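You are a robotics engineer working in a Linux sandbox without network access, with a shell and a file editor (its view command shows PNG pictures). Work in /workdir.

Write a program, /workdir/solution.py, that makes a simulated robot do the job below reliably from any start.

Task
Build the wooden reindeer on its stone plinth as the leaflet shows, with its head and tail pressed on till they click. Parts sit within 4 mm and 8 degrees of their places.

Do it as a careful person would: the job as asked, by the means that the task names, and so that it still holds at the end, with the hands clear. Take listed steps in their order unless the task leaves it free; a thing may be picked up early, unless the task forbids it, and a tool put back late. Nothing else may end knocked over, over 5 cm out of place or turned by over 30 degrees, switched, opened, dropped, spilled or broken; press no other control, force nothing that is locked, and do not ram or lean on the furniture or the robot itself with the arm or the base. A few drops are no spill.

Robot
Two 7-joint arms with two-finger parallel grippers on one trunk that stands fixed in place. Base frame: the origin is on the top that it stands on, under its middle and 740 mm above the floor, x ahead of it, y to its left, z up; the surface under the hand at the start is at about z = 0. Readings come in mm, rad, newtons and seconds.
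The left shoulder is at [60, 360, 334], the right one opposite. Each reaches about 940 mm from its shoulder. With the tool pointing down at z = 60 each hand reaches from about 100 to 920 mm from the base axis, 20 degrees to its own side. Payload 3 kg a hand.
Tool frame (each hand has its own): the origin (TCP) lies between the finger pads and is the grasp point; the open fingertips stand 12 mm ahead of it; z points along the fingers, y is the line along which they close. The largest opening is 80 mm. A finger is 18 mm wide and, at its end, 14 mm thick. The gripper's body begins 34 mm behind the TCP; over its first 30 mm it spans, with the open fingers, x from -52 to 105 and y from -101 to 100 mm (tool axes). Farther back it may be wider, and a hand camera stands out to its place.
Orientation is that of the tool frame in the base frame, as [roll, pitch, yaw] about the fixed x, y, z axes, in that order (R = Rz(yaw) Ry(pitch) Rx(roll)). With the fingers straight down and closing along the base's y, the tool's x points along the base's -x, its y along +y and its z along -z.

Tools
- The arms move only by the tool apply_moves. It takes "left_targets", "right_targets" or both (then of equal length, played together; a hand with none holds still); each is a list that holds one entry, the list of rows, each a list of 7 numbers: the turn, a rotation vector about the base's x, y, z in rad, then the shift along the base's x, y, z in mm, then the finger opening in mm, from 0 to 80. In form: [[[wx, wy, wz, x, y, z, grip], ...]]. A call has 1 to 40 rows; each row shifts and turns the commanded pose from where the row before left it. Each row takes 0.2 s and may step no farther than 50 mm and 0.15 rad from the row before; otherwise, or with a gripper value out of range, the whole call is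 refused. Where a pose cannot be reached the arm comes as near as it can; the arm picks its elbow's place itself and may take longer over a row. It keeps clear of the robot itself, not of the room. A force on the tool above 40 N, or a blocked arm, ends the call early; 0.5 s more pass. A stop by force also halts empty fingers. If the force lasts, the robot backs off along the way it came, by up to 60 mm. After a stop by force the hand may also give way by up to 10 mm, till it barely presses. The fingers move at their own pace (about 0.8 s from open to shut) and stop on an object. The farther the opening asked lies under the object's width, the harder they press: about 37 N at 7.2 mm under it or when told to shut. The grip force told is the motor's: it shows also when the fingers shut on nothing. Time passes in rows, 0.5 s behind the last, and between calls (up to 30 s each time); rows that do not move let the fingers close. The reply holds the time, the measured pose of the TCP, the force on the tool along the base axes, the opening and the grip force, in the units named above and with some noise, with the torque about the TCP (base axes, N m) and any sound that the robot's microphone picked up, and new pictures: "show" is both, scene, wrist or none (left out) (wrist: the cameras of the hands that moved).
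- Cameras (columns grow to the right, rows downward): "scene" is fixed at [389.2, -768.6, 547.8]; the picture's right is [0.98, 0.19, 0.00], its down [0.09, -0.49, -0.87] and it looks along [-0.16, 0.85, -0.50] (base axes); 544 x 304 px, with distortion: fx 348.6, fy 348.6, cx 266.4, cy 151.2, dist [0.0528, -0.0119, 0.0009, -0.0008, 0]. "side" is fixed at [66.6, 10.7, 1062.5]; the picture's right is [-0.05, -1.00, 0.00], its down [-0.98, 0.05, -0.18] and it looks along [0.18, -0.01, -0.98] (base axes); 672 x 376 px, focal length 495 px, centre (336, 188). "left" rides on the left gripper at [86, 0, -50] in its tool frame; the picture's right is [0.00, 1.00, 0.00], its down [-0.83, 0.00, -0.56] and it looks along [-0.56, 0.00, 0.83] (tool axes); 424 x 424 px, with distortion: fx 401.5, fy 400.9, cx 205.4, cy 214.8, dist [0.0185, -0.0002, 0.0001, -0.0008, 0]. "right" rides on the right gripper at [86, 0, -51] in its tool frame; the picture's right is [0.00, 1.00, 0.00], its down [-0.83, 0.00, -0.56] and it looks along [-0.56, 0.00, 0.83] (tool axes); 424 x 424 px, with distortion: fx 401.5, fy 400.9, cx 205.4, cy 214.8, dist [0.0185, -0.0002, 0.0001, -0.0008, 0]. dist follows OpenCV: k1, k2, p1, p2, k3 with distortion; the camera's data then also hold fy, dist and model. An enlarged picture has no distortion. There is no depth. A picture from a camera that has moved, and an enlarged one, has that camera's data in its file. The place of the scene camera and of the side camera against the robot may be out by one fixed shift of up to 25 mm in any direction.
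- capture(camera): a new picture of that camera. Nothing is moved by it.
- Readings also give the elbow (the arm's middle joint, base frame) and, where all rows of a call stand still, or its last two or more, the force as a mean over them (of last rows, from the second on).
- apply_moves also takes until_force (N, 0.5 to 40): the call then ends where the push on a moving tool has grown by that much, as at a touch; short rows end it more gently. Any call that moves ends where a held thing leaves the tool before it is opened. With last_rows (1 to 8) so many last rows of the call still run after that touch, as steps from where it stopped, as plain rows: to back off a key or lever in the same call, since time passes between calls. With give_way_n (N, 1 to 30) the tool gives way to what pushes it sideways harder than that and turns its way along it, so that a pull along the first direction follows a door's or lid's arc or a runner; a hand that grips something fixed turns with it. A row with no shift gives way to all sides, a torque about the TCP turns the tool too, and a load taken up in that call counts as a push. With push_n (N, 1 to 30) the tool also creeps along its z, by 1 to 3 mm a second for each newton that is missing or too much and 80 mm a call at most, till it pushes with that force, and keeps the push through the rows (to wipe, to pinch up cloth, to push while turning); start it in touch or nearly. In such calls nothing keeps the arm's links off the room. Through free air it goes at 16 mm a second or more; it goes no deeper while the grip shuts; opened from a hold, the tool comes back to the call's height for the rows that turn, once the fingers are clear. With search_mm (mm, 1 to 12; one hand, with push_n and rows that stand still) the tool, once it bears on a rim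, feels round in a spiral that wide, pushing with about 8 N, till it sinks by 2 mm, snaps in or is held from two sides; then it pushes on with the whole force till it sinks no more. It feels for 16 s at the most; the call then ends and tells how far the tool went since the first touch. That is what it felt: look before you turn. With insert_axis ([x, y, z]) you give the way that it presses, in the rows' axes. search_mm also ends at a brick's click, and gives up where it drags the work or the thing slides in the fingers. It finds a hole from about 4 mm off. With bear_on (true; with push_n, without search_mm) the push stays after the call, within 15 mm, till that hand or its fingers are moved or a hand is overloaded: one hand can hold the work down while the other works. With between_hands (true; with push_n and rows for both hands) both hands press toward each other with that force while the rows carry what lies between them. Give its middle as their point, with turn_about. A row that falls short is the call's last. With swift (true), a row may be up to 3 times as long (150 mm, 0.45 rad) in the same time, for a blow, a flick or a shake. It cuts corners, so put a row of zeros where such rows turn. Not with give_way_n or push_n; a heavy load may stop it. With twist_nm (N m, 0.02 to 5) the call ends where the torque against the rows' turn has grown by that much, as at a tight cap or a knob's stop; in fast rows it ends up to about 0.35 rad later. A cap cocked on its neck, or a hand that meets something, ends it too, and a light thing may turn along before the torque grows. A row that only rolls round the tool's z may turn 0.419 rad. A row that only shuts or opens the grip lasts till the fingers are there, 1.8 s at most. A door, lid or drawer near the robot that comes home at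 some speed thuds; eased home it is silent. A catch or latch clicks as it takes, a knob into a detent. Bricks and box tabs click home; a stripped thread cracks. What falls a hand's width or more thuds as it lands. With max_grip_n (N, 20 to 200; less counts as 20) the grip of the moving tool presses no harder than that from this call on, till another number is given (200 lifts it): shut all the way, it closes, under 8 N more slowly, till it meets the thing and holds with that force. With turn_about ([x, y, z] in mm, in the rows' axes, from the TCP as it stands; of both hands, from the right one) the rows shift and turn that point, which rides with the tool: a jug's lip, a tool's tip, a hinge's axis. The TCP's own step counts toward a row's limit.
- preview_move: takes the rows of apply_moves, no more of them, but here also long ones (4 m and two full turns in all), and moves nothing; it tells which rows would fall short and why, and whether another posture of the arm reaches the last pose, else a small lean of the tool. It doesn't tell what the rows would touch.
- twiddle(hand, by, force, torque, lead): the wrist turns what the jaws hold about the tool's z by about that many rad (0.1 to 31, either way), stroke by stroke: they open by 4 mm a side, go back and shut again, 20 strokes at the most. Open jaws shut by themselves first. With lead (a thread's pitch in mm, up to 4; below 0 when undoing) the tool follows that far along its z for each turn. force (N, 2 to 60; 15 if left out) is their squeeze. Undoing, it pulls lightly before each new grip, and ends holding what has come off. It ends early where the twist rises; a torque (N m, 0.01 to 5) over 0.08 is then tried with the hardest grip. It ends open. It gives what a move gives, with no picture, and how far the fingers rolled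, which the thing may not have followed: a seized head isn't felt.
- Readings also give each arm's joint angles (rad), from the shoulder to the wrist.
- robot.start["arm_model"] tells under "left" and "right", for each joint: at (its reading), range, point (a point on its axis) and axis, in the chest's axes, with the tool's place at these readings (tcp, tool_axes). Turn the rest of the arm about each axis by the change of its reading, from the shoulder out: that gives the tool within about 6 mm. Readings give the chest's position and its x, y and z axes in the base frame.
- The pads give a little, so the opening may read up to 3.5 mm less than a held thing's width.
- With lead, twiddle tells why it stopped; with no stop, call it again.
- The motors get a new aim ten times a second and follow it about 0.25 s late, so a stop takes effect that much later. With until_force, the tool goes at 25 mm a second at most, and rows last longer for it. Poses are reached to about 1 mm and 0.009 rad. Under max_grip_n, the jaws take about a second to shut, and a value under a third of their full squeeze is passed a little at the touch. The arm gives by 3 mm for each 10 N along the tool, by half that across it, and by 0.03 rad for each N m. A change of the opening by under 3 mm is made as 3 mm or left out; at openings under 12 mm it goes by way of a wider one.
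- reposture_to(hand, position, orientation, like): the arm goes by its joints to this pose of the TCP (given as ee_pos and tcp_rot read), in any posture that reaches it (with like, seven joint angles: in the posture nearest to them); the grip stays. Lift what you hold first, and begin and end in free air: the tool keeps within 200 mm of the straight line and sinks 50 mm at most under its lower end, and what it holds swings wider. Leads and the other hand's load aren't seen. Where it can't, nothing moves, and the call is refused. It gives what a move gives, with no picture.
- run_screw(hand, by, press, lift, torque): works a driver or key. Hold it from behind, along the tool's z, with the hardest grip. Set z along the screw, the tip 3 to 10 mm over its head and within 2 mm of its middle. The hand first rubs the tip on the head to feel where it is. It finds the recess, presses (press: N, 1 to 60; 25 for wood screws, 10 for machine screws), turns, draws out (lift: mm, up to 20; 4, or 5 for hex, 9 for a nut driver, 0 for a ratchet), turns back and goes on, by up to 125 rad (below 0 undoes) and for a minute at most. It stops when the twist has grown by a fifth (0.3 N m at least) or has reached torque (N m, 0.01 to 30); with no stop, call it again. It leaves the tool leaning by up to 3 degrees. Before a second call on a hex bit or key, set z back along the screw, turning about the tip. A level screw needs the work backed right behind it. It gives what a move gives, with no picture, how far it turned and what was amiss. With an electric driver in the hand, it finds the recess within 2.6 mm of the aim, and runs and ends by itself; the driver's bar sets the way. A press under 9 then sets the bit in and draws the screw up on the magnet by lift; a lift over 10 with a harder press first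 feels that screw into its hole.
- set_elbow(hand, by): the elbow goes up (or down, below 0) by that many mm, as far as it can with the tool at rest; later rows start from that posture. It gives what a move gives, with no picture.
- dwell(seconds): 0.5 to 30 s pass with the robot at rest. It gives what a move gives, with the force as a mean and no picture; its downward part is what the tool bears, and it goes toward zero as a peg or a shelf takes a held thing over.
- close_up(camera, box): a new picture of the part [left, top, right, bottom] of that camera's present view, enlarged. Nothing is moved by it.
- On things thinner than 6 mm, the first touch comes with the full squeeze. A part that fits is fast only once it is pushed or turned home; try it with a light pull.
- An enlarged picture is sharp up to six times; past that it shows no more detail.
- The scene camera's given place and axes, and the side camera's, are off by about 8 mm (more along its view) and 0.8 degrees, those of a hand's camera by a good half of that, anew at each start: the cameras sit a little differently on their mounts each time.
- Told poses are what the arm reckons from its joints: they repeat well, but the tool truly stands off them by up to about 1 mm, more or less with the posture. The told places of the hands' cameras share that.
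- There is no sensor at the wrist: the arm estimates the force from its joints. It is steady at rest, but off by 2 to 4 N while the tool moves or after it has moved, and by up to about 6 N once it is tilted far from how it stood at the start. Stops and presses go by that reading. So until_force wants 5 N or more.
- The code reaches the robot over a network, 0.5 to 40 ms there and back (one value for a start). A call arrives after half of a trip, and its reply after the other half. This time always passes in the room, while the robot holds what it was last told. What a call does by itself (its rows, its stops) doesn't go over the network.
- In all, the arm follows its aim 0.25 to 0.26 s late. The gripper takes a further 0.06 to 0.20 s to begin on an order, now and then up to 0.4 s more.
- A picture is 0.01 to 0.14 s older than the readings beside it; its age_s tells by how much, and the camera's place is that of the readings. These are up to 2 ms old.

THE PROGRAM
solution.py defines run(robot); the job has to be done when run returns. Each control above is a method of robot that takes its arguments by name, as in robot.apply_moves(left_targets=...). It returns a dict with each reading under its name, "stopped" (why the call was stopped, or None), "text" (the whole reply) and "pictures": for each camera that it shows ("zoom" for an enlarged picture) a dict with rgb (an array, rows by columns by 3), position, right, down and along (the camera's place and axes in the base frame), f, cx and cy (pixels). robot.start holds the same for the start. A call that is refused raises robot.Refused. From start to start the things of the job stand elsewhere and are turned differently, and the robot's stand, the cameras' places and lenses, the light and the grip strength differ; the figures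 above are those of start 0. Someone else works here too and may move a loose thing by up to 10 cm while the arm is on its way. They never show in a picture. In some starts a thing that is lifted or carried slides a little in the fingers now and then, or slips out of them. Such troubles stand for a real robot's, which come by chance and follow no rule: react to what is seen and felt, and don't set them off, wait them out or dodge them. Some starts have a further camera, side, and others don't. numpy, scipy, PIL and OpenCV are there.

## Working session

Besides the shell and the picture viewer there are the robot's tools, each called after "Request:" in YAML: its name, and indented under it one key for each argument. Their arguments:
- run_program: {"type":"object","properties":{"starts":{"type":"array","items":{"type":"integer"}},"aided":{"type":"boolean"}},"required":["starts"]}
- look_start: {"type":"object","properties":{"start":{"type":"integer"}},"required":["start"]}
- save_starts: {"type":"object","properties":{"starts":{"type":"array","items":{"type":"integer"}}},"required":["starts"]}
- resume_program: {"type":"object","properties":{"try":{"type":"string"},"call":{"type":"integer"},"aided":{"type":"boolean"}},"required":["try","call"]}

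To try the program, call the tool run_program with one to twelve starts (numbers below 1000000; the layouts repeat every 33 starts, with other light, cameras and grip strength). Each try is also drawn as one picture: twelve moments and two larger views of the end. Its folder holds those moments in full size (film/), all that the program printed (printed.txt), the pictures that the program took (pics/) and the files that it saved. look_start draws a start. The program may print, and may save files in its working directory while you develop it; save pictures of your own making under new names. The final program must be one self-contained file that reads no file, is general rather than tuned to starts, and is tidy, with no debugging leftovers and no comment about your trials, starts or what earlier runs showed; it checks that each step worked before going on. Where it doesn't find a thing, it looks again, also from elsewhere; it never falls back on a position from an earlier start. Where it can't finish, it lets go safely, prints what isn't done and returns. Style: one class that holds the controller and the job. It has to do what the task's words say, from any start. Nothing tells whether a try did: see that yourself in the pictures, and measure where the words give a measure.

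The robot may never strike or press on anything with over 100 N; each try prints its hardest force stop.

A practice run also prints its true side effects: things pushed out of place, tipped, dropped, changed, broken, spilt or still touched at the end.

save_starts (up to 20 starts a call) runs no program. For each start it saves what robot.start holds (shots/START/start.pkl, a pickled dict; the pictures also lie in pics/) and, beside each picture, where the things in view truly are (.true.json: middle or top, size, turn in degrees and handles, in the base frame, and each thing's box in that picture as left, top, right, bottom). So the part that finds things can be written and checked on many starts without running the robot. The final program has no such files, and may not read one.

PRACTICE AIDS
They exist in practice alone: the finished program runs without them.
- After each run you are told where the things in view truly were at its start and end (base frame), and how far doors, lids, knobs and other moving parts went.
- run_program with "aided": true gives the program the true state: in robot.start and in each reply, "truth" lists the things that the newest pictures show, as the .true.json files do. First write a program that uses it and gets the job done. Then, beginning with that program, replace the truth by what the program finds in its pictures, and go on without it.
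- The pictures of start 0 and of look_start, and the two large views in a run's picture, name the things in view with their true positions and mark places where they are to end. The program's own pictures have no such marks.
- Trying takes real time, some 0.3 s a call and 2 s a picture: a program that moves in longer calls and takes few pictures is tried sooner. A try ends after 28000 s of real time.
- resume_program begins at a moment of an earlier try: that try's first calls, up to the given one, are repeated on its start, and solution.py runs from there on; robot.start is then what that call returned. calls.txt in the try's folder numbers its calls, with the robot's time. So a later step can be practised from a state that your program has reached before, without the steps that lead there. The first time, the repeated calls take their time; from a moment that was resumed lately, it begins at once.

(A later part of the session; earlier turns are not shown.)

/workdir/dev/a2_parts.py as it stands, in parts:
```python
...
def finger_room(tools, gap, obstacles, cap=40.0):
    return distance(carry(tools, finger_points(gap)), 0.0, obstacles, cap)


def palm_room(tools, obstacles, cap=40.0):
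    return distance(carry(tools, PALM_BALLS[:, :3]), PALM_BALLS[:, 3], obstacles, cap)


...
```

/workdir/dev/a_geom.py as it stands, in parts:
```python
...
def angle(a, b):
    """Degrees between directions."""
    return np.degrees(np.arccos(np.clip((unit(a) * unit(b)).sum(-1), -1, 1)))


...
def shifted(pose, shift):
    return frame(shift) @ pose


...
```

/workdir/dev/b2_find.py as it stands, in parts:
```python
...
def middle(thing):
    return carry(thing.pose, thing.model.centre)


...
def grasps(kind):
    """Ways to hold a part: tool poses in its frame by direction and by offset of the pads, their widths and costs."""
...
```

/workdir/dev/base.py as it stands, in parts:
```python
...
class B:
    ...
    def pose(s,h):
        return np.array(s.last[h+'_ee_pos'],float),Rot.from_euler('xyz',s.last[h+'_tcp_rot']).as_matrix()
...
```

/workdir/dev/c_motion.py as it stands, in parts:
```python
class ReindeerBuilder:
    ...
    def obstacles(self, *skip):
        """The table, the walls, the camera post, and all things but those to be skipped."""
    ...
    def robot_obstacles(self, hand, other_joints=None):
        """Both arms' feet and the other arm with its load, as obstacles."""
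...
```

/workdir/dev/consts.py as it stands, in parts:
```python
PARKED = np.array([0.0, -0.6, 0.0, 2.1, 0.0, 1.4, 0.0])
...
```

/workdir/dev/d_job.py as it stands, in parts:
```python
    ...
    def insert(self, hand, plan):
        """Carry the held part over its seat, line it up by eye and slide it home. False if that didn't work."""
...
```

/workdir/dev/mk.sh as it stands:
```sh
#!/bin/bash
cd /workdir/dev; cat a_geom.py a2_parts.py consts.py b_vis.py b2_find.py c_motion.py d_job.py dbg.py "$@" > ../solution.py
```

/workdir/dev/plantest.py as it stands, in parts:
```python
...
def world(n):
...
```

```bash
cd /workdir && cat dev/d_job.py
```

```text
    def blinds(self, things):
        return [(thing.model, thing.pose, -0.2) for thing in things]

    # ------------------------------------------------------------ getting to know the table

    def rise(self):
        """Lift both hands clear of whatever stands on the table, and park them."""
        for hand in HANDS:
            x, y, z = self.tool(hand)[:3, 3]
            self.move(hand, frame([min(x, 500), np.clip(y, -500, 400), max(z, 400)], self.tool(hand)[:3, :3]), 40)
            self.park(hand)

    def overview(self, again):
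        """Pictures of the whole table from above; from other places when it is looked over again."""
        views = []
        for hand, side in zip(HANDS, (1, -1)):
            for place in ((230, 430), (440, 380), (460, 100), (190, 130)):
                target = np.r_[np.multiply(place, [1, side]) + again * self.random.uniform(-90, 90, 2), 0]
                if self.look(hand, target, 76 if again else 90, [500]):
                    views.append(self.snap(hand))
            self.park(hand)
        return views

    def on_table(self, place):
        """Whether a place lies on the table's top, outside the robot's feet and the camera post."""
        feet = [np.linalg.norm(place[:2] - arm.points[0, :2] + [10, 0]) for arm in self.arms.values()]
        return (-70 < place[0] < self.bounds.far - 5 and self.bounds.right < place[1] < self.bounds.left - 5
                and min(feet) > 96 and np.linalg.norm(place[:2]) > 55)

    def survey(self):
        """Find the plinth, the edges of the table and the boards, calibrate the cameras, and find the parts."""
        for again in (False, True, True):
            views = self.overview(again)
            self.tints = {hand: table_tint([view for view in views if view.hand == hand]) for hand in HANDS}
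            plinth = find_plinth(views, self.tints)
            if plinth:
                self.bounds = find_room(views, self.tints)
                self.sheet, self.built = make_thing("sheet", self.bounds.sheet), [plinth]
                if self.calibrate(plinth):
                    break
        else:
            raise RuntimeError("the plinth was not found")
        for view in views:
            view.pose = view.told @ self.mounts[view.hand]
            view.blinds += self.blinds([self.sheet])
        plan = grid((370, 0), (380, 750), 4, BOARD_TOP)
        image = mosaic(views, plan, "board", self.tints)[0]
        for score, pose in (find_slab(image, plan, "board") for _ in range(2)):
            if score > 0.45:
                self.boards.append(fitted(views, make_thing("board", pose, LEVEL), (5, 3, 2, 1)))
        self.loose = find_parts(views, ORDER, self.tints, self.on_table, self.built)

    def calibrate(self, plinth):
        """Fit the places of both hand cameras to pictures of the plinth. False if they don't agree."""
        views, unseen = [], [slab([0, -900, 0], [900, 900, 110])]
        for hand in HANDS:
            own = []
            for along, reach in ((-50, 250), (50, 390), (40, 250), (-40, 390)):
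                if self.look(hand, carry(plinth.pose, [along, 0, 0]), 55, [reach, reach + 40], own, self.blinds([self.sheet]),
                             self.obstacles() + self.robot_obstacles(hand) + unseen):
                    own.append(self.snap(hand))
            views += own
            self.park(hand)
        plinth.slack = LEVEL
        mounts = {hand: np.eye(4) for hand in HANDS}
        fit(views, [plinth], (9, 7, 5, 3.5, 2.5, 1.5, 1, 0.6, 0.4), mounts)
        if len(views) < 6 or min(agreement([view], plinth) for view in views) < 0.4:
            return False
        self.mounts = mounts
        return True

    def search(self, kind):
        """Look over the whole table again for the plinth and for all parts that are still to be fitted."""
        views = self.overview(True)
        for view in views:
            view.blinds += self.blinds([self.sheet])
        plinth = find_plinth(views, self.tints)
        if plinth:
            self.follow(fitted(views, make_thing("plinth", plinth.pose, LEVEL), (4, 2.5, 1.5, 1)).pose)
        found = find_parts(views, ORDER[len(self.built) - 1:], self.tints, self.on_table, self.built)
        self.loose = found + [old for old in self.loose if not any(new.kind == old.kind for new in found)]

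    def follow(self, pose):
        """Move all that is built along with the plinth."""
        old = self.built[0].pose
        pose = min(pose @ FLIPPED, key=lambda twin: angle(twin[:3, 0], old[:3, 0]))
        for thing in self.built:
            thing.pose = pose @ inverse(old) @ thing.pose

    def inspect(self, hand, thing):
        """Measure a loose part from close by. If it isn't there, look for it nearby. False if it is gone."""
        others = [other for other in self.loose + self.built if other is not thing]
        for reach, span, elevation in ((250, 3.2 * thing.model.radius + 30, 58), (380, 400, 76)):
            views, points = [], carry(thing.pose, thing.model.corners[::16])
            for _ in range(2):
                if self.look(hand, points, elevation, [reach, reach + 60], views, self.blinds(others + [self.sheet])):
                    views.append(self.snap(hand, middle(thing), span))
            if span < 400:
                found = identify(views, thing.kind, middle(thing), 16, self.tints, others, 6)
                if found and len(views) == 2 and found.score > 0.5 and not any(overlap(found, other) for other in others):
                    thing.pose = fitted(views, make_thing(thing.kind, found.pose), (1, 0.6, 0.4)).pose
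                    return True
            else:
                for found in find_parts(views, [thing.kind], self.tints, self.on_table, others):
                    if apart(found, thing) > 4:
                        thing.pose = found.pose
                        return self.inspect(hand, thing)
        return False

    # ------------------------------------------------------------ planning

    def seats(self, kind):
        """The poses that a part of this kind may still take."""
        part = PARTS[kind]
        parent = next(thing for thing in self.built if thing.kind == part.parent)
        seats = parent.pose @ part.seats
        if kind == "body":
            first, second = (carry(thing.pose, [0, 0, 84]) for thing in self.built if thing.kind == "leg")
            along = unit((second - first) * [1, 1, 0])
            seats = frame((first + second) / 2 - 14 * Z, np.column_stack([along, np.cross(Z, along), Z])) @ FLIPPED
        taken = [thing.pose[:3, 3] for thing in self.built if thing.kind == kind]
        return np.array([seat for seat in seats if all(np.linalg.norm(seat[:3, 3] - place) > 8 for place in taken)])

    def facing(self, bodies):
        """Of the body's two poses, the one that leaves more room for the work on the head."""
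        heads = carry(bodies, [43, 0, 130])
        room = distance(heads[:, None], 0.0, self.obstacles(*self.built, *self.loose)[1:], 170)
        shoulders = np.array([arm.points[0] for arm in self.arms.values()])
        reach = np.linalg.norm(heads[:, None, :2] - shoulders[:, :2], axis=2)
        return bodies[[np.argmax(room - 0.5 * np.maximum(0, 400 - reach).sum(1) - 0.05 * reach[:, 1])]]

    def headroom(self, kind, goal):
        """How far above its goal a part is carried so as to pass over all that is built."""
        top = max(carry(thing.pose, thing.model.corners)[:, 2].max() for thing in self.built)
        return max(top + 22 - carry(goal, MODELS[kind].corners)[:, 2].min(), PARTS[kind].depth + 30)

    def plan(self, thing, goals, hands=HANDS, goal_costs=0.0):
        """The best hand, grasp and postures to take a part from where it lies to one of these goals, or None."""
        kind, twins = thing.kind, PARTS[thing.kind].twins
        holds, widths, own = grasps(kind)
        starts, ends = upright_twin(thing) @ twins, (goals[:, None] @ twins).reshape(-1, 4, 4)
        obstacles = self.obstacles(thing)
        fixed = obstacles + self.robot_obstacles(hands[0], PARKED)[-2 * len(FOOT_BALLS):]
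        picks = grasp_costs(kind, starts, fixed, 6, 60) + own[..., None]
        places = grasp_costs(kind, ends, fixed, 4, 45) + np.repeat(np.broadcast_to(goal_costs, len(goals)), len(twins))
        lift = 50.0 if kind == "body" else 65.0
        heights = np.array([self.headroom(kind, end) for end in ends])
        best = None
        for hand in hands:
            around = obstacles + self.robot_obstacles(hand, PARKED)
            totals, postures = [], []
            for costs, other, poses in ((picks, places, starts), (places, picks, ends)):
                bound = costs + other.min(2, keepdims=True)
                order = np.argsort(bound.min(1), axis=None)[:min(400, np.isfinite(bound.min(1)).sum())]
                way, pose = np.unravel_index(order, bound[:, 0].shape)
                tools = poses[pose] @ holds[way, bound[way, :, pose].argmin(1)]
                course = ([backed(tools, APPROACH), tools, shifted(tools, lift * Z)] if poses is starts else
                          [shifted(tools, np.outer(heights[pose], Z)), tools, backed(tools, APPROACH)])
                effort, joints = np.full(bound[:, 0].shape, np.inf), np.zeros(bound[:, 0].shape + (3, 7))
                if len(order):
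                    joints[way, pose], effort[way, pose] = self.postures(hand, np.stack(course, 1), around, 6)
                totals.append(costs + effort[:, None])
                postures.append(joints)
            total = totals[0].min(2) + totals[1].min(2)
            way, offset = np.unravel_index(total.argmin(), total.shape)
            if total[way, offset] < (best.cost if best else np.inf):
                i, j = (costs[way, offset].argmin() for costs in totals)
                best = Record(cost=total[way, offset], hand=hand, hold=holds[way, offset], width=widths[way], lift=lift,
                              start=starts[i], twin=twins[j % len(twins)], goal=ends[j], height=heights[j],
                              pick_joints=postures[0][way, i], place_joints=postures[1][way, j])
        return best

    # ------------------------------------------------------------ taking a part

    def settle(self, hand, goal, point, within=0.35):
        """Go to a pose, and make up for what the arm falls short of it at a point (in the tool frame)."""
        self.move(hand, goal @ inverse(self.tool(hand)) @ self.aim[hand] if self.near(hand, goal) else goal, 8, still=1)
        for _ in range(5):
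            error = twist_between(self.tool(hand), goal, point)
            if np.linalg.norm(error[3:5]) < within and abs(error[5]) < 2 * within and np.linalg.norm(error[:3]) < 0.012:
                break
            self.move(hand, nudged(self.aim[hand], 0.8 * error, carry(self.aim[hand], point)), 8, still=1)

    def near(self, hand, goal):
        return np.linalg.norm(goal[:3, 3] - self.tool(hand)[:3, 3]) < 3

    def holding(self, hand):
        """Whether the fingers still stand as far apart as the held part is wide."""
        return self.gap(hand) > max(1.5, self.load[hand].width - 8)

    def pick(self, thing, plan):
        """Take a part and lift it. False if it isn't where it was, or isn't in the hand after all."""
        hand, others = plan.hand, [other for other in self.loose + self.built if other is not thing]
        thing.pose = plan.start
        self.park(OTHER[hand])
        self.jaws(hand, plan.width + 12)
        if not self.travel(hand, plan.pick_joints[0], backed(thing.pose @ plan.hold, APPROACH)):
            return False
        view = self.snap(hand, middle(thing), 2.6 * thing.model.radius + 20)
        seen = fitted([view], make_thing(thing.kind, thing.pose, KNOWN), (1.5, 1, 0.6, 0.4))
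        if agreement([view], seen, others) < 0.35:
            return False
        thing.pose = seen.pose
        grasp = thing.pose @ plan.hold
        if not self.in_reach(hand, grasp, shifted(grasp, plan.lift * Z)):
            return False
        arrived = self.move(hand, backed(grasp, 6), 6, until_force=9)
        if arrived:
            self.settle(hand, backed(grasp, 3), plan.hold[:3, :3].T @ np.zeros(3), 0.6)
            self.move(hand, grasp @ inverse(self.tool(hand)) @ self.aim[hand], 1, until_force=7)
            arrived = np.linalg.norm(twist_between(grasp, self.tool(hand))[3:]) < 2.5
        if arrived:
            self.jaws(hand, 0)
            self.load[hand] = Record(thing=thing, width=plan.width, grip=inverse(plan.hold))
            arrived = self.holding(hand) and self.gap(hand) < plan.width + 4
        if not arrived:
            self.let_go(hand, plan.width + 12)
            return False
        self.loose = [other for other in self.loose if other is not thing]
        self.move(hand, shifted(self.aim[hand], 16 * Z), 3)
        self.move(hand, shifted(grasp, plan.lift * Z), 10)
        return self.holding(hand)

    def let_go(self, hand, opening):
        """Open the fingers and draw the hand back along them."""
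        self.load[hand] = None
        self.jaws(hand, max(opening, 14))
        self.move(hand, backed(self.aim[hand], APPROACH), 6)

    # ------------------------------------------------------------ fitting a part

    def held(self, hand):
        """The held part, where the hand's reading puts it."""
        load, tool = self.load[hand], self.tool(hand)
        load.thing.pose, load.thing.slack, load.thing.slack_axes = tool @ load.grip, HELD, tool[:3, :3]
        load.thing.pivot = carry(inverse(load.grip), [0, 0, 3])
        return load.thing

    def goal_of(self, thing, plan):
        """The free seat next to a part, turned as the plan has it."""
        goals = self.seats(thing.kind) @ plan.twin
        return min(goals, key=lambda goal: np.linalg.norm(twist_between(goal, plan.goal) * [100, 100, 100, 1, 1, 1]))

    def watch(self, hand, plan, earlier):
        """Bring the other hand's camera to where it sees the held part meet its seat."""
        part, goal = PARTS[self.held(hand).kind], self.goal_of(self.held(hand), plan)
        hover = shifted(goal, (part.depth + 9) * Z)
        entries = carry(goal @ inverse(plan.twin), part.tips) + (part.depth + 1) * Z
        points = np.vstack([entries + offset for offset in (4 * X, -4 * X, 4 * Y, -4 * Y, 6 * Z)])
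        blinds = self.blinds(self.built + self.loose + [self.sheet]) + [
            (self.held(hand).model, hover, -0.2), (hand_shape(round(self.gap(hand)), True), hover @ inverse(self.load[hand].grip), 3)]
        obstacles = self.obstacles() + self.robot_obstacles(OTHER[hand], np.vstack([self.joints(hand), plan.place_joints]))
        return self.look(OTHER[hand], points, 25, [200, 260, 330], earlier, blinds, obstacles)

    def close_view(self, camera, thing, goal):
        """A picture that spans a part and its seat."""
        points = np.vstack([carry(pose, thing.model.corners) for pose in (thing.pose, goal)])
        return self.snap(camera, (points.min(0) + points.max(0)) / 2, np.linalg.norm(np.ptp(points, axis=0)) + 25)

    def measure(self, hand, views, slack):
        """Fit the held part and what it goes onto to views. False if the part isn't seen well."""
        thing, tool = self.held(hand), self.tool(hand)
        thing.slack = slack
        for other in self.built:
            other.slack = KNOWN
        best = fitted(views, thing, (3, 2, 1.2, 0.7))
        if agreement(views, best, self.built) < 0.6 and slack is HELD:
            pivot, tries = carry(thing.pose, thing.pivot), [best]
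            for tilt, x, z in itertools.product((-0.35, 0, 0.35), (-6, 0, 6), (-6, 0, 6, 12)):
                start = copy.copy(thing)
                start.pose = nudged(thing.pose, np.r_[tilt * tool[:3, 1], tool[:3, :3] @ [x, 0, z]], pivot)
                tries.append(fitted(views, start, (3, 2, 1.2, 0.7)))
            best = max(tries, key=lambda candidate: agreement(views, candidate, self.built))
        thing.pose = best.pose
        fit(views, [thing] + self.built, (1.5, 1, 0.6, 0.4))
        self.load[hand].grip = inverse(tool) @ thing.pose
        return agreement(views, thing, self.built) > 0.4

    def check_plinth(self, view):
        """Follow the plinth if it has been moved. False if a view doesn't show it."""
        plinth = self.built[0]
        seen = fitted([view], make_thing("plinth", plinth.pose, LEVEL), (4, 2.5, 1.5, 0.8))
        if agreement([view], seen, self.built[1:]) < 0.4:
            seen = find_plinth([view], self.tints)
            if seen is None:
                return False
            seen = fitted([view], make_thing("plinth", seen.pose, LEVEL), (4, 2.5, 1.5, 0.8))
        if np.abs(carry(seen.pose, plinth.model.corners) - carry(plinth.pose, plinth.model.corners)).max() > 2:
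            self.follow(seen.pose)
        return True

    def align(self, hand, plan, height):
        """Hold the part over its seat, at a height above where they meet."""
        thing = self.held(hand)
        part, goal, grip = PARTS[thing.kind], self.goal_of(thing, plan), self.load[hand].grip
        tip = carry(grip @ inverse(plan.twin), np.mean(part.tips, 0))
        self.settle(hand, shifted(goal, (part.depth + height) * Z) @ inverse(grip), tip, 0.3 if height < 5 else 1.5)

    def shortfall(self, hand, plan):
        """How far the held part stands above its seat."""
        thing = self.held(hand)
        return thing.pose[2, 3] - self.goal_of(thing, plan)[2, 3]

    def lower(self, hand, length, force, step):
        """Go down till the push has grown by a force. True if it has."""
        for _ in range(int(np.ceil(length / (30 * step)))):
            part = min(length, 30 * step)
            length -= part
            if not self.move(hand, shifted(self.aim[hand], -part * Z), step, until_force=force):
                return True
        return False

    def insert(self, hand, plan):
        """Carry the held part over its seat, line it up by eye and slide it home. False if that didn't work."""
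        thing, observer = self.held(hand), OTHER[hand]
        part = PARTS[thing.kind]
        if not self.travel(hand, plan.place_joints[0], shifted(plan.goal, plan.height * Z) @ plan.hold):
            return False
        if not (self.holding(hand) and self.watch(hand, plan, [])):
            return False
        self.check_plinth(self.snap(observer))
        self.align(hand, plan, 22)
        self.measure(hand, [self.close_view(h, self.held(hand), self.held(hand).pose) for h in HANDS], HELD)
        for attempt in range(4):
            self.align(hand, plan, 9)
            goal = self.goal_of(thing, plan)
            views = [self.close_view(h, self.held(hand), goal) for h in (observer, hand)]
            if self.watch(hand, plan, views[:1]):
                views.append(self.close_view(observer, self.held(hand), goal))
            if not self.holding(hand):
                return False
            if not self.measure(hand, views, HELD):
                continue
            self.align(hand, plan, 2)
            if not self.measure(hand, [self.close_view(h, self.held(hand), goal) for h in HANDS], (0.005, 0.02, 0.005, 0.5, 0.3, 0.5)):
                continue
            self.align(hand, plan, 1.2)
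            self.lower(hand, part.depth + 5, 7, 1)
            if self.shortfall(hand, plan) > part.depth - 3:
                continue
            if part.clicks:
                self.lower(hand, self.shortfall(hand, plan) + 12, 30, 0.7)
            elif self.shortfall(hand, plan) > 1.5:
                self.lower(hand, self.shortfall(hand, plan) + 5, 14, 0.7)
            if self.shortfall(hand, plan) < 2:
                return True
        return False

    def fit_part(self, kind):
        """One attempt to take a part of this kind to its seat. True if it sits there afterwards."""
        if not any(thing.kind == kind for thing in self.loose):
            self.search(kind)
            return False
        thing = min((thing for thing in self.loose if thing.kind == kind), key=lambda thing: thing.pose[2, 2])
        hand = min(HANDS, key=lambda h: abs(np.linalg.norm((middle(thing) - self.arms[h].points[0])[:2]) - 330))
        self.park(OTHER[hand])
        if not self.inspect(hand, thing):
            self.loose = [other for other in self.loose if other is not thing]
            return False
        goals = self.facing(self.seats(kind)) if kind == "body" else self.seats(kind)
        plan = self.plan(thing, goals)
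        if plan is None:
            raise RuntimeError("no plan")
        hand = plan.hand
        if not self.pick(thing, plan):
            return False
        if not self.insert(hand, plan):
            raise RuntimeError("not inserted")
        thing = self.held(hand)
        goal = self.goal_of(thing, plan)
        self.let_go(hand, plan.width + 8)
        placed = make_thing(kind, thing.pose @ inverse(plan.twin), (0.05, 0.05, 0.1, 2, 2, 2))
        views = [self.close_view(h, placed, placed.pose) for h in HANDS]
        fit(views, [placed] + self.built, (1.5, 1, 0.6, 0.4))
        self.built.append(placed)
        self.park(OTHER[hand])
        self.jaws(hand, 80) if self.hand_room(hand, self.tool(hand)[None], self.obstacles())[0] > 35 else None
        return True

    def build(self):
        self.rise()
        self.survey()
        for kind in ORDER:
            if not any(self.fit_part(kind) for _ in range(6)):
                raise RuntimeError(f"the {kind} could not be fitted")
        for hand in HANDS:
            self.park(hand)
```

```bash
cd /workdir && cat dev/dbg.py dev/data.py dev/plantest.py; cat /tmp/pt.py; ls; ls runs shots | head -80
```

```text
import time as _time, pickle as _pickle, sys as _sys, traceback as _tb
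np.set_printoptions(suppress=True, precision=2, linewidth=200)
_OUT = []
_DIR = '.'
def _p(*a):
    _OUT.append(' '.join(str(x) for x in a))
class Logged:
    def __init__(s, robot):
        s.r = robot; s.start = robot.start; s.Refused = robot.Refused; s.log = [('start', {}, robot.start)]
    def __getattr__(s, name):
        f = getattr(s.r, name)
        def call(**k):
            try: rep = f(**k)
            except s.Refused as e:
                s.log.append((name, k, str(e))); _p('     REFUSED', name, str(e)[:200]); raise
            s.log.append((name, k, rep))
            if rep.get('stopped') and 'as much as was asked' not in rep['stopped']: _p('     STOP', len(s.log) - 1, name, rep['stopped'][:300])
            if name == 'preview_move' and 'short' in rep['text']: _p('     PREVIEW', rep['text'][:300])
            extra = [x for x in rep if x not in ('stopped', 'text', 'time_s', 'pictures', 'truth') and not x.startswith(('left', 'right', 'chest', 'stopped in', 'head pan'))]
            if name in ('apply_moves', 'reposture_to', 'dwell') and extra: _p('     NOTE', len(s.log) - 1, [(x, rep[x]) for x in extra])
            return rep
        return call
def _pose(p):
    return '%s yaw %.1f tilt %.1f' % (p[:3, 3].round(1), np.degrees(np.arctan2(p[1, 0], p[0, 0])), angle(p[:3, 2], Z))
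def _draw(views, things, name):
    ims = []
    for view in views:
        im = np.ascontiguousarray(view.rgb[..., ::-1])
        for t in things:
            for u in outline(view, t.model, t.pose, [(o.model, o.pose, -.2) for o in things if o is not t]).pixels:
                cv2.circle(im, tuple(np.round(u * 16).astype(int)), 5, (255, 255, 0), -1, cv2.LINE_AA, 4)
        ims.append(im)
    if ims: cv2.imwrite(_DIR + '/' + name + '.jpg', np.hstack(ims))
def _wrap(name, after):
    f = getattr(ReindeerBuilder, name, None)
    if f is None: return
    def g(self, *a, **k):
        t0 = _time.process_time(); n0 = len(self._views)
        r = f(self, *a, **k)
        text = after(self, r, self._views[n0:], *a, **k)
        if text is not None: _p('%d %s:' % (len(self.robot.log) - 1, name), text, '(%.0fs)' % (_time.process_time() - t0) if _time.process_time() - t0 > 3 else '')
        return r
    setattr(ReindeerBuilder, name, g)
ReindeerBuilder._views = []
_wrap('snap', lambda s, r, v, *a, **k: s._views.append(r))
_wrap('calibrate', lambda s, r, v, p: '%s %s agree %s mounts %s' % (r, _pose(p.pose), np.array([agreement([w], p) for w in v]), [twist_between(np.eye(4), m) * [57.3, 57.3, 57.3, 1, 1, 1] for m in s.mounts.values()]))
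_loose = lambda s, r, v, *a, **k: '%s\n' % (_pose(s.built[0].pose)) + '\n'.join('      %s %s tilt %.0f sc %.2f' % (t.kind, middle(t).round(), angle(t.pose[:3, 2], Z), getattr(t, 'score', 0)) for t in s.loose)
_wrap('survey', _loose); _wrap('search', _loose)
def _insp(s, r, v, hand, t):
    _draw(v[-2:], [t], 'd%03d_inspect_%s' % (len(s.robot.log) - 1, t.kind))
    return '%s %s %s mid %s %s agree %s' % (r, hand, t.kind, middle(t).round(1), _pose(t.pose), np.array([agreement([w], t) for w in v]))
_wrap('inspect', _insp)
_wrap('plan', lambda s, r, v, t, *a, **k: 'None' if r is None else '%s cost %.1f w %s hold %s slant %.0f %.0f goal %s q %s %s' % (r.hand, r.cost, r.width, r.hold[:3, 3].round(1), angle((r.start @ r.hold)[:3, 2], -Z), angle((r.goal @ r.hold)[:3, 2], -Z), _pose(r.goal), r.pick_joints[1], r.place_joints[1]))
def _pick(s, r, v, t, plan):
    if not r: _draw(v, [t], 'd%03d_pick_%s' % (len(s.robot.log) - 1, t.kind))
    return '%s gap %s force %s shift %s agree %s' % (r, s.gap(plan.hand), s.force(plan.hand), twist_between(plan.start, t.pose, t.model.centre)[3:], np.array([agreement([w], t) for w in v]))
_wrap('pick', _pick)
def _meas(s, r, v, hand, views, slack):
    t = s.held(hand); _draw(views, [t] + s.built, 'd%03d_measure_%s' % (len(s.robot.log) - 1, t.kind))
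    plan = s._plan; g = s.goal_of(t, plan); tip = carry(inverse(plan.twin), np.mean(PARTS[t.kind].tips, 0))
    d = twist_between(plan.hold, inverse(s.load[hand].grip)) * [57.3, 57.3, 57.3, 1, 1, 1]
    return '%s agree %s base %s inhand %s off %s' % (r, np.array([agreement([w], t, s.built) for w in views]), np.array([agreement(views, b, [t] + [o for o in s.built if o is not b]) for b in s.built]), d.round(1), (twist_between(g, t.pose, tip) * [57.3, 57.3, 57.3, 1, 1, 1]).round(1))
_wrap('measure', _meas)
def _off(s, hand):
    t = s.held(hand); plan = s._plan; tip = carry(inverse(plan.twin), np.mean(PARTS[t.kind].tips, 0))
    return (twist_between(s.goal_of(t, plan), t.pose, tip) * [57.3, 57.3, 57.3, 1, 1, 1]).round(1)
_wrap('align', lambda s, r, v, hand, plan, h: 'h %s off %s' % (h, _off(s, hand)) if h < 2 else None)
_wrap('lower', lambda s, r, v, hand, *a: '%s %s F %s gap %s off %s' % (r, np.round(a, 1), s.force(hand), s.gap(hand), _off(s, hand) if s.load[hand] else ''))
_wrap('watch', lambda s, r, v, hand, plan, e: None if r else 'FAILED')
_wrap('look', lambda s, r, v, *a, **k: None if r else 'FAILED')
_wrap('travel', lambda s, r, v, hand, q, *a: None if r else 'FAILED %s %s' % (hand, q))
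_wrap('park', lambda s, r, v, hand: None if r else 'FAILED ' + hand)
_wrap('check_plinth', lambda s, r, v, view: '%s %s' % (r, _pose(s.built[0].pose)))
_ins = ReindeerBuilder.insert
def _insert(self, hand, plan):
    self._plan = plan; return _ins(self, hand, plan)
ReindeerBuilder.insert = _insert
def _fp(s, r, v, kind):
    if not r: return '%s FALSE' % kind
    t = s.built[-1]; _draw(v[-2:], s.built, 'd%03d_placed_%s' % (len(s.robot.log) - 1, kind))
    par = next(b for b in s.built if b.kind == PARTS[kind].parent)
    return 'DONE %s mid %s rel %s t=%.0f\n' % (kind, middle(t).round(1), _pose(inverse(par.pose) @ t.pose), s.state['time_s'])
_wrap('fit_part', _fp)
def run(robot):
    robot = Logged(robot); t0 = _time.time()
    try:
        b = ReindeerBuilder(robot); b.build()
    except Exception:
        _p(_tb.format_exc()[-1500:]); print('ENDED BY', _tb.format_exc()[-200:])
    finally:
        _p('real %.0f cpu %.0f' % (_time.time() - t0, _time.process_time()))
        open(_DIR + '/trace.txt', 'w').write('\n'.join(_OUT))
        if _DIR == '.': _pickle.dump(robot.log, open('log.pkl', 'wb'))
import pickle,glob,json,sys,re
sys.path.insert(0,'/workdir')
from solution import *
import solution as S
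np.set_printoptions(suppress=True,precision=2,linewidth=200)
NAMES={'stone plinth':'plinth','leg pair':'leg','reindeer body':'body','red collar':'collar','antler':'antler','reindeer head':'head','white tail':'tail','second reindeer parts board':'board','first reindeer parts board':'board'}
def truth(n):
    th={}
    for f in glob.glob(f'/workdir/shots/{n%33}/pics/*.true.json'):
        for t in json.load(open(f))['things']:
            if t['name'] in NAMES: th[(t['name'],tuple(t['centre']))]=dict(t,kind=NAMES[t['name']])
    return th
def surveys():
    for d in sorted(glob.glob('/workdir/runs/009_start*')+glob.glob('/workdir/runs/010_start*')):
        n=int(d.split('start')[1]); vs=[]
        for v in pickle.load(open(d+'/views.pkl','rb')):
            p=v['told']
            w=make_view(dict(rgb=v['rgb'],right=p[:3,0],down=p[:3,1],along=p[:3,2],position=p[:3,3],f=v['f'],cx=v['centre'][0],cy=v['centre'][1]),v['hand'])
            w.blinds=[(hand_shape(g,m>1.5),t,m) for g,t,m in v['blinds']]; vs.append(w)
        th=truth(n)
        for c in pickle.load(open(d+'/log.pkl','rb')):
            if isinstance(c[2],dict) and 'truth' in c[2]:
                for t in c[2]['truth']:
                    if t['name'] in NAMES: th[(t['name'],tuple(t['centre']))]=dict(t,kind=NAMES[t['name']])
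        yield n,d,vs,list(th.values())
def draw(view,things,s=1.0,col=(255,255,0)):
    im=cv2.resize(view.rgb[...,::-1],None,fx=s,fy=s,interpolation=cv2.INTER_CUBIC)
    for t in things:
        l=outline(view,t.model,t.pose,[(o.model,o.pose,-.2) for o in things if o is not t])
        for u in l.pixels: cv2.circle(im,tuple(np.round(((u+.5)*s-.5)*16).astype(int)),6,col,-1,cv2.LINE_AA,4)
    return im
def save(ims,cols,out='/tmp/m.png'):
    ims=list(ims); ims+=[np.zeros_like(ims[0])]*(-len(ims)%cols)
    cv2.imwrite(out,np.vstack([np.hstack(ims[k:k+cols]) for k in range(0,len(ims),cols)]))
def calibrated():
    cal={c[0]:c for c in pickle.load(open('/tmp/cal.pkl','rb'))}
    for n,d,vs,th in surveys():
        c=cal[n]
        for v,p in zip(vs,c[1]): v.pose=p
        yield n,vs,th,c[2],make_thing('plinth',c[3]),[make_thing('board',b) for b in c[4]],Record(**c[5])
import sys,time; sys.path.insert(0,'/workdir/dev')
from data import *
def world(n):
    st=pickle.load(open(f'/workdir/shots/{n}/start.pkl','rb'))
    b=ReindeerBuilder(Record(start=st)); b.robot.log=[]
    st=dict(st)
    for h in HANDS: st[h+'_joint angles']=PARKED
    b.state=st
    for t in truth(n).values():
        m=MODELS[t['kind']]; R=turn(Z,t['yaw'])@turn(Y,t['tilt']); c=np.array(t['centre'])
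        if t['kind']=='board': c[2]=9
        th=make_thing(t['kind'],frame(c-R@m.centre,R))
        if t['tilt']>20: th.pose[2,3]-=carry(th.pose,m.corners)[:,2].min()
        {'board':b.boards,'plinth':b.built}.get(t['kind'],b.loose).append(th)
    ls=[t for f in glob.glob(f'/workdir/shots/{n}/pics/*.true.json') for t in json.load(open(f))['things'] if 'leaflet' in t['name']][0]
    b.sheet=make_thing('sheet',frame([ls['centre'][0]-96,ls['centre'][1],0]))
    left=564 if ls['centre'][1]<260 else 610 if ls['centre'][1]<300 else 664 if ls['centre'][1]<400 else 762
    b.bounds=Record(far=660 if n==29 else 718,left=left,right=left-1200)
    return b
if __name__=='__main__':
  for n in map(int,sys.argv[1:]):
    b=world(n); s=''; t0=time.time()
    for kind in ORDER:
        thing=min((t for t in b.loose if t.kind==kind),key=lambda t:t.pose[2,2])
        goals=b.facing(b.seats(kind)) if kind=='body' else b.seats(kind)
        r=b.plan(thing,goals)
        s+=' %s:'%kind[:2]+('NONE' if r is None else '%s%.1f(%.0f,%.0f)'%(r.hand[0].upper(),r.cost,angle((r.start@r.hold)[:3,2],-Z),angle((r.goal@r.hold)[:3,2],-Z)))
        b.loose=[t for t in b.loose if t is not thing]; b.built.append(make_thing(kind,r.goal@inverse(r.twin) if r else goals[0]))
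    print(n,s,'%.0fs'%(time.time()-t0),flush=True)
import sys; sys.path.insert(0,'/workdir/dev')
from plantest import *
def show(n,kind):
    b=world(n); thing=min((t for t in b.loose if t.kind==kind),key=lambda t:t.pose[2,2])
    holds,widths,own=grasps(kind); starts=upright_twin(thing)@PARTS[kind].twins
    obs=b.obstacles(thing); fixed=obs+b.robot_obstacles('left',PARKED)[-10:]
    c=grasp_costs(kind,starts,fixed,6,60)+own[...,None]
    print(n,kind,middle(thing).round(),'axis',thing.pose[:3,2])
    way,pose=np.nonzero(np.isfinite(c).any(1)); tools=starts[pose]@holds[way,c[way,:,pose].argmin(1)]
    res={h:b.postures(h,np.stack([backed(tools,45),tools,shifted(tools,65*Z)],1),obs+b.robot_obstacles(h,PARKED),8)[1] for h in HANDS} if len(way) else {}
    for k in range(min(len(way),30)):
        if pose[k]==0: print('  way',way[k],'w',widths[way[k]],'appr(part)',holds[way[k],0,:3,2].round(2),'slant %.0f'%angle(tools[k,:3,2],-Z),'geo %.1f'%c[way[k],:,pose[k]].min(),'L %.1f R %.1f'%(res['left'][k],res['right'][k]))
show(2,'head'); show(2,'leg')
for k in PARTS: print(k,np.isfinite(grasps(k)[2]).any(1).sum(),len(grasps(k)[2]))
dev
dump.py
pics
runs
shots
solution.py
start0
runs:
002_start1
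004_start0
005_start0
006_start0
007_start0
008_start0
008_start29
009_start34
009_start35
009_start36
009_start37
009_start38
009_start41
009_start43
009_start46
009_start48
009_start51
009_start52
009_start53
010_start10
010_start12
010_start24
010_start26
010_start28
010_start30
010_start31
010_start7

shots:
0
1
10
11
12
13
14
15
16
17
18
19
2
20
21
22
23
24
25
26
27
28
29
3
30
31
32
4
5
6
7
8
9
```

```bash
cd /workdir && ./dev/mk.sh && export OMP_NUM_THREADS=1 OPENBLAS_NUM_THREADS=1 && ls shots/2/pics && python3 /tmp/pt.py; cat dev/mont.py
```

```text
000_left.json
000_left.png
000_left.true.json
000_right.json
000_right.png
000_right.true.json
000_scene.json
000_scene.png
000_scene.true.json
000_side.json
000_side.png
000_side.true.json
2 head [ 201. -317.   34.] axis [0. 0. 1.]
2 leg [133. 164.   8.] axis [ 0.59 -0.81  0.02]
  way 55 w 44 appr(part) [0.71 0.   0.71] slant 46 geo 3.1 L inf R inf
  way 57 w 44 appr(part) [0.87 0.   0.5 ] slant 31 geo 1.9 L inf R inf
  way 58 w 44 appr(part) [0.97 0.   0.26] slant 16 geo 1.8 L inf R inf
  way 59 w 44 appr(part) [0.97 0.   0.26] slant 16 geo 1.8 L inf R inf
  way 60 w 44 appr(part) [1. 0. 0.] slant 1 geo 3.8 L inf R 1.0
  way 61 w 44 appr(part) [1. 0. 0.] slant 1 geo 3.8 L inf R 0.6
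leg 74 96
body 70 144
collar 48 48
head 66 96
antler 76 96
tail 48 48
import sys,cv2,numpy as np
def mont(files,cols,out='/tmp/m.png',scale=1.0,rot=False):
    ims=[cv2.imread(f) if isinstance(f,str) else f for f in files]
    if rot: ims=[i[::-1,::-1] for i in ims]
    if scale!=1: ims=[cv2.resize(i,None,fx=scale,fy=scale,interpolation=cv2.INTER_CUBIC if scale>1 else cv2.INTER_AREA) for i in ims]
    h=max(i.shape[0] for i in ims); w=max(i.shape[1] for i in ims)
    rows=(len(ims)+cols-1)//cols
    W=np.zeros((rows*h,cols*w,3),np.uint8)
    for k,i in enumerate(ims): W[(k//cols)*h:(k//cols)*h+i.shape[0],(k%cols)*w:(k%cols)*w+i.shape[1]]=i
    cv2.imwrite(out,W)
if __name__=='__main__':
    a=sys.argv[1:]; out=a[0]; cols=int(a[1]); sc=float(a[2]); mont(a[3:],cols,out,abs(sc),sc<0)
```

Request:
look_start:
  start: 2

```text
time_s: 0.0
left_ee_pos: [551.7, -94.2, 285.2]
left_tcp_rot: [-3.142, 0.0, -3.14]
left_contact_force: [0.0, 0.0, 0.0]
left_wrist_torque: [0.0, 0.0, 0.0]
left_finger_gap: 80.0
left_grip_force: 0.0
left_joint angles: [0.719, 0.41, 0.031, 1.627, -0.014, 1.107, 0.756]
left_elbow: [209.9, 225.0, 591.2]
right_ee_pos: [420.8, -523.2, 262.3]
right_tcp_rot: [3.14, 0.0, -3.142]
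right_contact_force: [0.0, 0.0, 0.0]
right_wrist_torque: [0.0, 0.0, 0.0]
right_finger_gap: 80.0
right_grip_force: 0.1
right_joint angles: [-0.45, -0.367, 0.024, 2.651, 0.014, 0.859, -0.436]
right_elbow: [28.1, -342.1, 658.8]
chest position: [0.1, -0.1, 334.0]
chest axes: [[1.0, 0.0004, 0.0], [-0.0004, 1.0, 0.0], [0.0, 0.0, 1.0]]
head pan, tilt: [-0.042, 1.147]
pictures: runs/011_start2/pics/000_scene.png, runs/011_start2/pics/000_right.png, runs/011_start2/pics/000_left.png, runs/011_start2/pics/000_side.png
```

View /workdir/runs/011_start2/pics/000_side.png

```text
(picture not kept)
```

View /workdir/runs/011_start2/pics/000_scene.png

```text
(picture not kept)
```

```bash
cd /workdir && export OMP_NUM_THREADS=1 OPENBLAS_NUM_THREADS=1 && cat > /tmp/pt2.py <<'EOF'
import sys; sys.path.insert(0,'/workdir/dev')
from plantest import *
for n in range(33):
    b=world(n)
    s=''
    for t in b.loose:
        if t.kind in('head','collar','antler','tail'):
            R=t.pose[:3,:3]
            s+=' %s%s y%.0f t%.0f'%(t.kind[0],middle(t)[:2].round().astype(int),np.degrees(np.arctan2(R[1,0],R[0,0])),angle(R[:,2],Z))
    print(n,s)
b=world(2); thing=[t for t in b.loose if t.kind=='head'][0]
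holds,widths,own=grasps('head')
for w in range(len(holds)):
    if widths[w]==34 and np.isfinite(own[w]).any():
        tools=thing.pose@holds[w]
        if angle(tools[0,:3,2],-Z)<50:
            foot=b.robot_obstacles('left',PARKED)[-10:]
            print(w,'slant %.0f'%angle(tools[0,:3,2],-Z),tools[0,:3,0].round(2),'own',np.isfinite(own[w]).sum(),'foot %.0f %.0f'%(palm_room(tools[:1],foot)[0],palm_room(shifted(tools[:1],70*Z),foot)[0]),'things %.0f'%palm_room(tools,b.obstacles(thing)).max(),'fing %.1f'%finger_room(tools,46,b.obstacles(thing)).max())
EOF
python3 /tmp/pt2.py
```

```text
0  c[ 217 -187] y169 t0 a[ 338 -213] y-79 t3 a[ 349 -272] y-79 t3 h[ 257 -317] y-79 t0 t[281 -92] y8 t93
1  c[ 311 -153] y-10 t90 a[ 380 -233] y-99 t3 a[ 371 -292] y-99 t3 h[ 269 -303] y-99 t0 t[ 341 -358] y-99 t0
2  c[ 141 -233] y52 t49 a[ 304 -235] y-93 t3 a[ 301 -295] y-93 t3 h[ 201 -317] y-93 t0 t[ 339 -489] y163 t93
3  c[ 225 -180] y-156 t180 a[ 349 -263] y-87 t3 a[ 352 -323] y-87 t3 h[ 254 -354] y-87 t0 t[ 441 -193] y149 t93
4  c[ 290 -223] y27 t46 a[ 397 -342] y-119 t3 a[ 368 -395] y-119 t3 h[ 268 -371] y-119 t0 t[ 317 -447] y-119 t0
5  c[ 128 -129] y170 t42 a[ 297 -132] y-81 t3 a[ 306 -191] y-81 t3 h[ 213 -234] y-81 t0 t[ 370 -386] y177 t93
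6  c[ 166 -243] y-17 t0 a[ 359 -168] y-84 t3 a[ 365 -228] y-84 t3 h[ 269 -264] y-84 t0 t[ 353 -299] y-84 t0
7  c[ 162 -265] y53 t0 a[ 362 -262] y-90 t3 a[ 362 -322] y-90 t3 h[ 263 -349] y-90 t0 t[ 420 -171] y-42 t93
8  c[ 139 -183] y-158 t0 a[299 -30] y-93 t3 a[295 -90] y-93 t3 h[ 195 -111] y-93 t0 t[ 308 -285] y-7 t93
9  c[ 166 -247] y-18 t0 a[ 362 -136] y-88 t3 a[ 364 -196] y-88 t3 h[ 266 -227] y-88 t0 t[ 334 -386] y6 t93
10  c[ 154 -210] y-19 t0 a[ 358 -247] y-84 t3 a[ 364 -307] y-84 t3 h[ 268 -343] y-84 t0 t[ 352 -378] y-84 t0
11  c[ 153 -173] y73 t0 a[ 349 -155] y-90 t3 a[ 349 -215] y-90 t3 h[ 250 -242] y-90 t0 t[ 330 -285] y-90 t0
12  c[ 154 -228] y-37 t0 a[ 366 -283] y-87 t3 a[ 368 -343] y-87 t3 h[ 270 -374] y-87 t0 t[ 352 -414] y-87 t0
13  c[ 178 -255] y-145 t41 a[ 350 -155] y-93 t3 a[ 346 -215] y-93 t3 h[ 246 -236] y-93 t0 t[ 323 -284] y-93 t0
14  c[ 151 -246] y-10 t0 a[ 363 -259] y-85 t3 a[ 368 -319] y-85 t3 h[ 271 -354] y-85 t0 t[ 355 -391] y-85 t0
15  c[ 288 -242] y169 t0 a[ 377 -292] y-106 t3 a[ 361 -350] y-106 t3 h[ 258 -349] y-106 t0 t[ 323 -412] y-106 t0
16  c[ 158 -237] y178 t0 a[ 349 -126] y-86 t3 a[ 354 -186] y-86 t3 h[ 256 -219] y-86 t0 t[ 347 -387] y-26 t93
17  c[ 158 -235] y-157 t0 a[ 370 -221] y-96 t3 a[ 365 -281] y-96 t3 h[ 263 -298] y-96 t0 t[ 322 -489] y20 t93
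18  c[ 165 -269] y-171 t0 a[ 358 -172] y-81 t3 a[ 368 -231] y-81 t3 h[ 273 -272] y-81 t0 t[ 359 -303] y-81 t0
19  c[151 -83] y57 t0 a[364  -2] y-89 t3 a[365 -62] y-89 t3 h[266 -89] y-89 t0 t[ 347 -132] y-89 t0
20  c[ 252 -464] y-164 t0 a[ 369 -298] y-98 t3 a[ 361 -357] y-98 t3 h[ 259 -371] y-98 t0 t[ 332 -424] y-98 t0
21  c[ 256 -309] y54 t0 a[ 354 -327] y-76 t3 a[ 368 -386] y-76 t3 h[ 277 -435] y-76 t0 t[ 365 -458] y-76 t0
22  c[155 -57] y-58 t0 a[ 355 -107] y-81 t3 a[ 365 -167] y-81 t3 h[ 271 -208] y-81 t0 t[ 357 -239] y-81 t0
23  c[ 247 -277] y-6 t0 a[ 375 -296] y-101 t3 a[ 363 -355] y-101 t3 h[ 261 -362] y-101 t0 t[ 331 -420] y-101 t0
24  c[ 152 -121] y-20 t0 a[ 349 -183] y-91 t3 a[ 348 -243] y-91 t3 h[ 248 -268] y-91 t0 t[368 -95] y155 t93
25  c[ 199 -263] y-61 t0 a[ 372 -317] y-110 t3 a[ 352 -373] y-110 t3 h[ 250 -365] y-110 t0 t[ 311 -433] y-110 t0
26  c[ 220 -299] y9 t0 a[ 364 -267] y-84 t3 a[ 370 -326] y-84 t3 h[ 274 -363] y-84 t0 t[ 359 -398] y-84 t0
27  c[ 273 -342] y31 t0 a[ 356 -163] y-86 t3 a[ 361 -223] y-86 t3 h[ 264 -257] y-86 t0 t[ 347 -294] y-86 t0
28  c[ 166 -215] y-164 t0 a[ 362 -225] y-93 t3 a[ 359 -285] y-93 t3 h[ 258 -306] y-93 t0 t[ 335 -354] y-93 t0
29  c[ 115 -223] y101 t0 a[ 331 -229] y-98 t3 a[ 323 -288] y-98 t3 h[ 221 -300] y-98 t0 t[ 294 -355] y-98 t0
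30  c[ 190 -259] y-158 t40 a[ 356 -178] y-90 t3 a[ 357 -238] y-90 t3 h[ 258 -265] y-90 t0 t[321 -93] y-24 t93
31  c[182 -92] y-152 t46 a[ 295 -140] y-84 t3 a[ 301 -200] y-84 t3 h[ 205 -236] y-84 t0 t[ 353 -388] y-11 t93
32  c[ 155 -143] y-138 t0 a[ 335 -189] y-90 t3 a[ 336 -249] y-90 t3 h[ 236 -276] y-90 t0 t[ 317 -319] y-90 t0
22 slant 15 [ 0.05  0.96 -0.26] own 11 foot -14 -4 things -4 fing 13.7
23 slant 15 [-0.05 -0.96  0.26] own 11 foot -14 -4 things -4 fing 13.7
24 slant 0 [ 0.05  1.   -0.  ] own 18 foot -23 -13 things -3 fing 13.7
25 slant 0 [-0.05 -1.    0.  ] own 18 foot -23 -13 things -3 fing 13.7
26 slant 15 [0.05 0.96 0.26] own 24 foot -30 -24 things 6 fing 13.7
27 slant 15 [-0.05 -0.96 -0.26] own 24 foot -30 -24 things 6 fing 13.7
28 slant 30 [0.05 0.86 0.5 ] own 26 foot -37 -29 things 19 fing 13.8
29 slant 30 [-0.05 -0.86 -0.5 ] own 26 foot -37 -29 things 14 fing 13.8
30 slant 45 [0.04 0.71 0.71] own 14 foot -46 -36 things 22 fing 14.0
31 slant 45 [-0.04 -0.71 -0.71] own 14 foot -46 -36 things -13 fing 14.0
```

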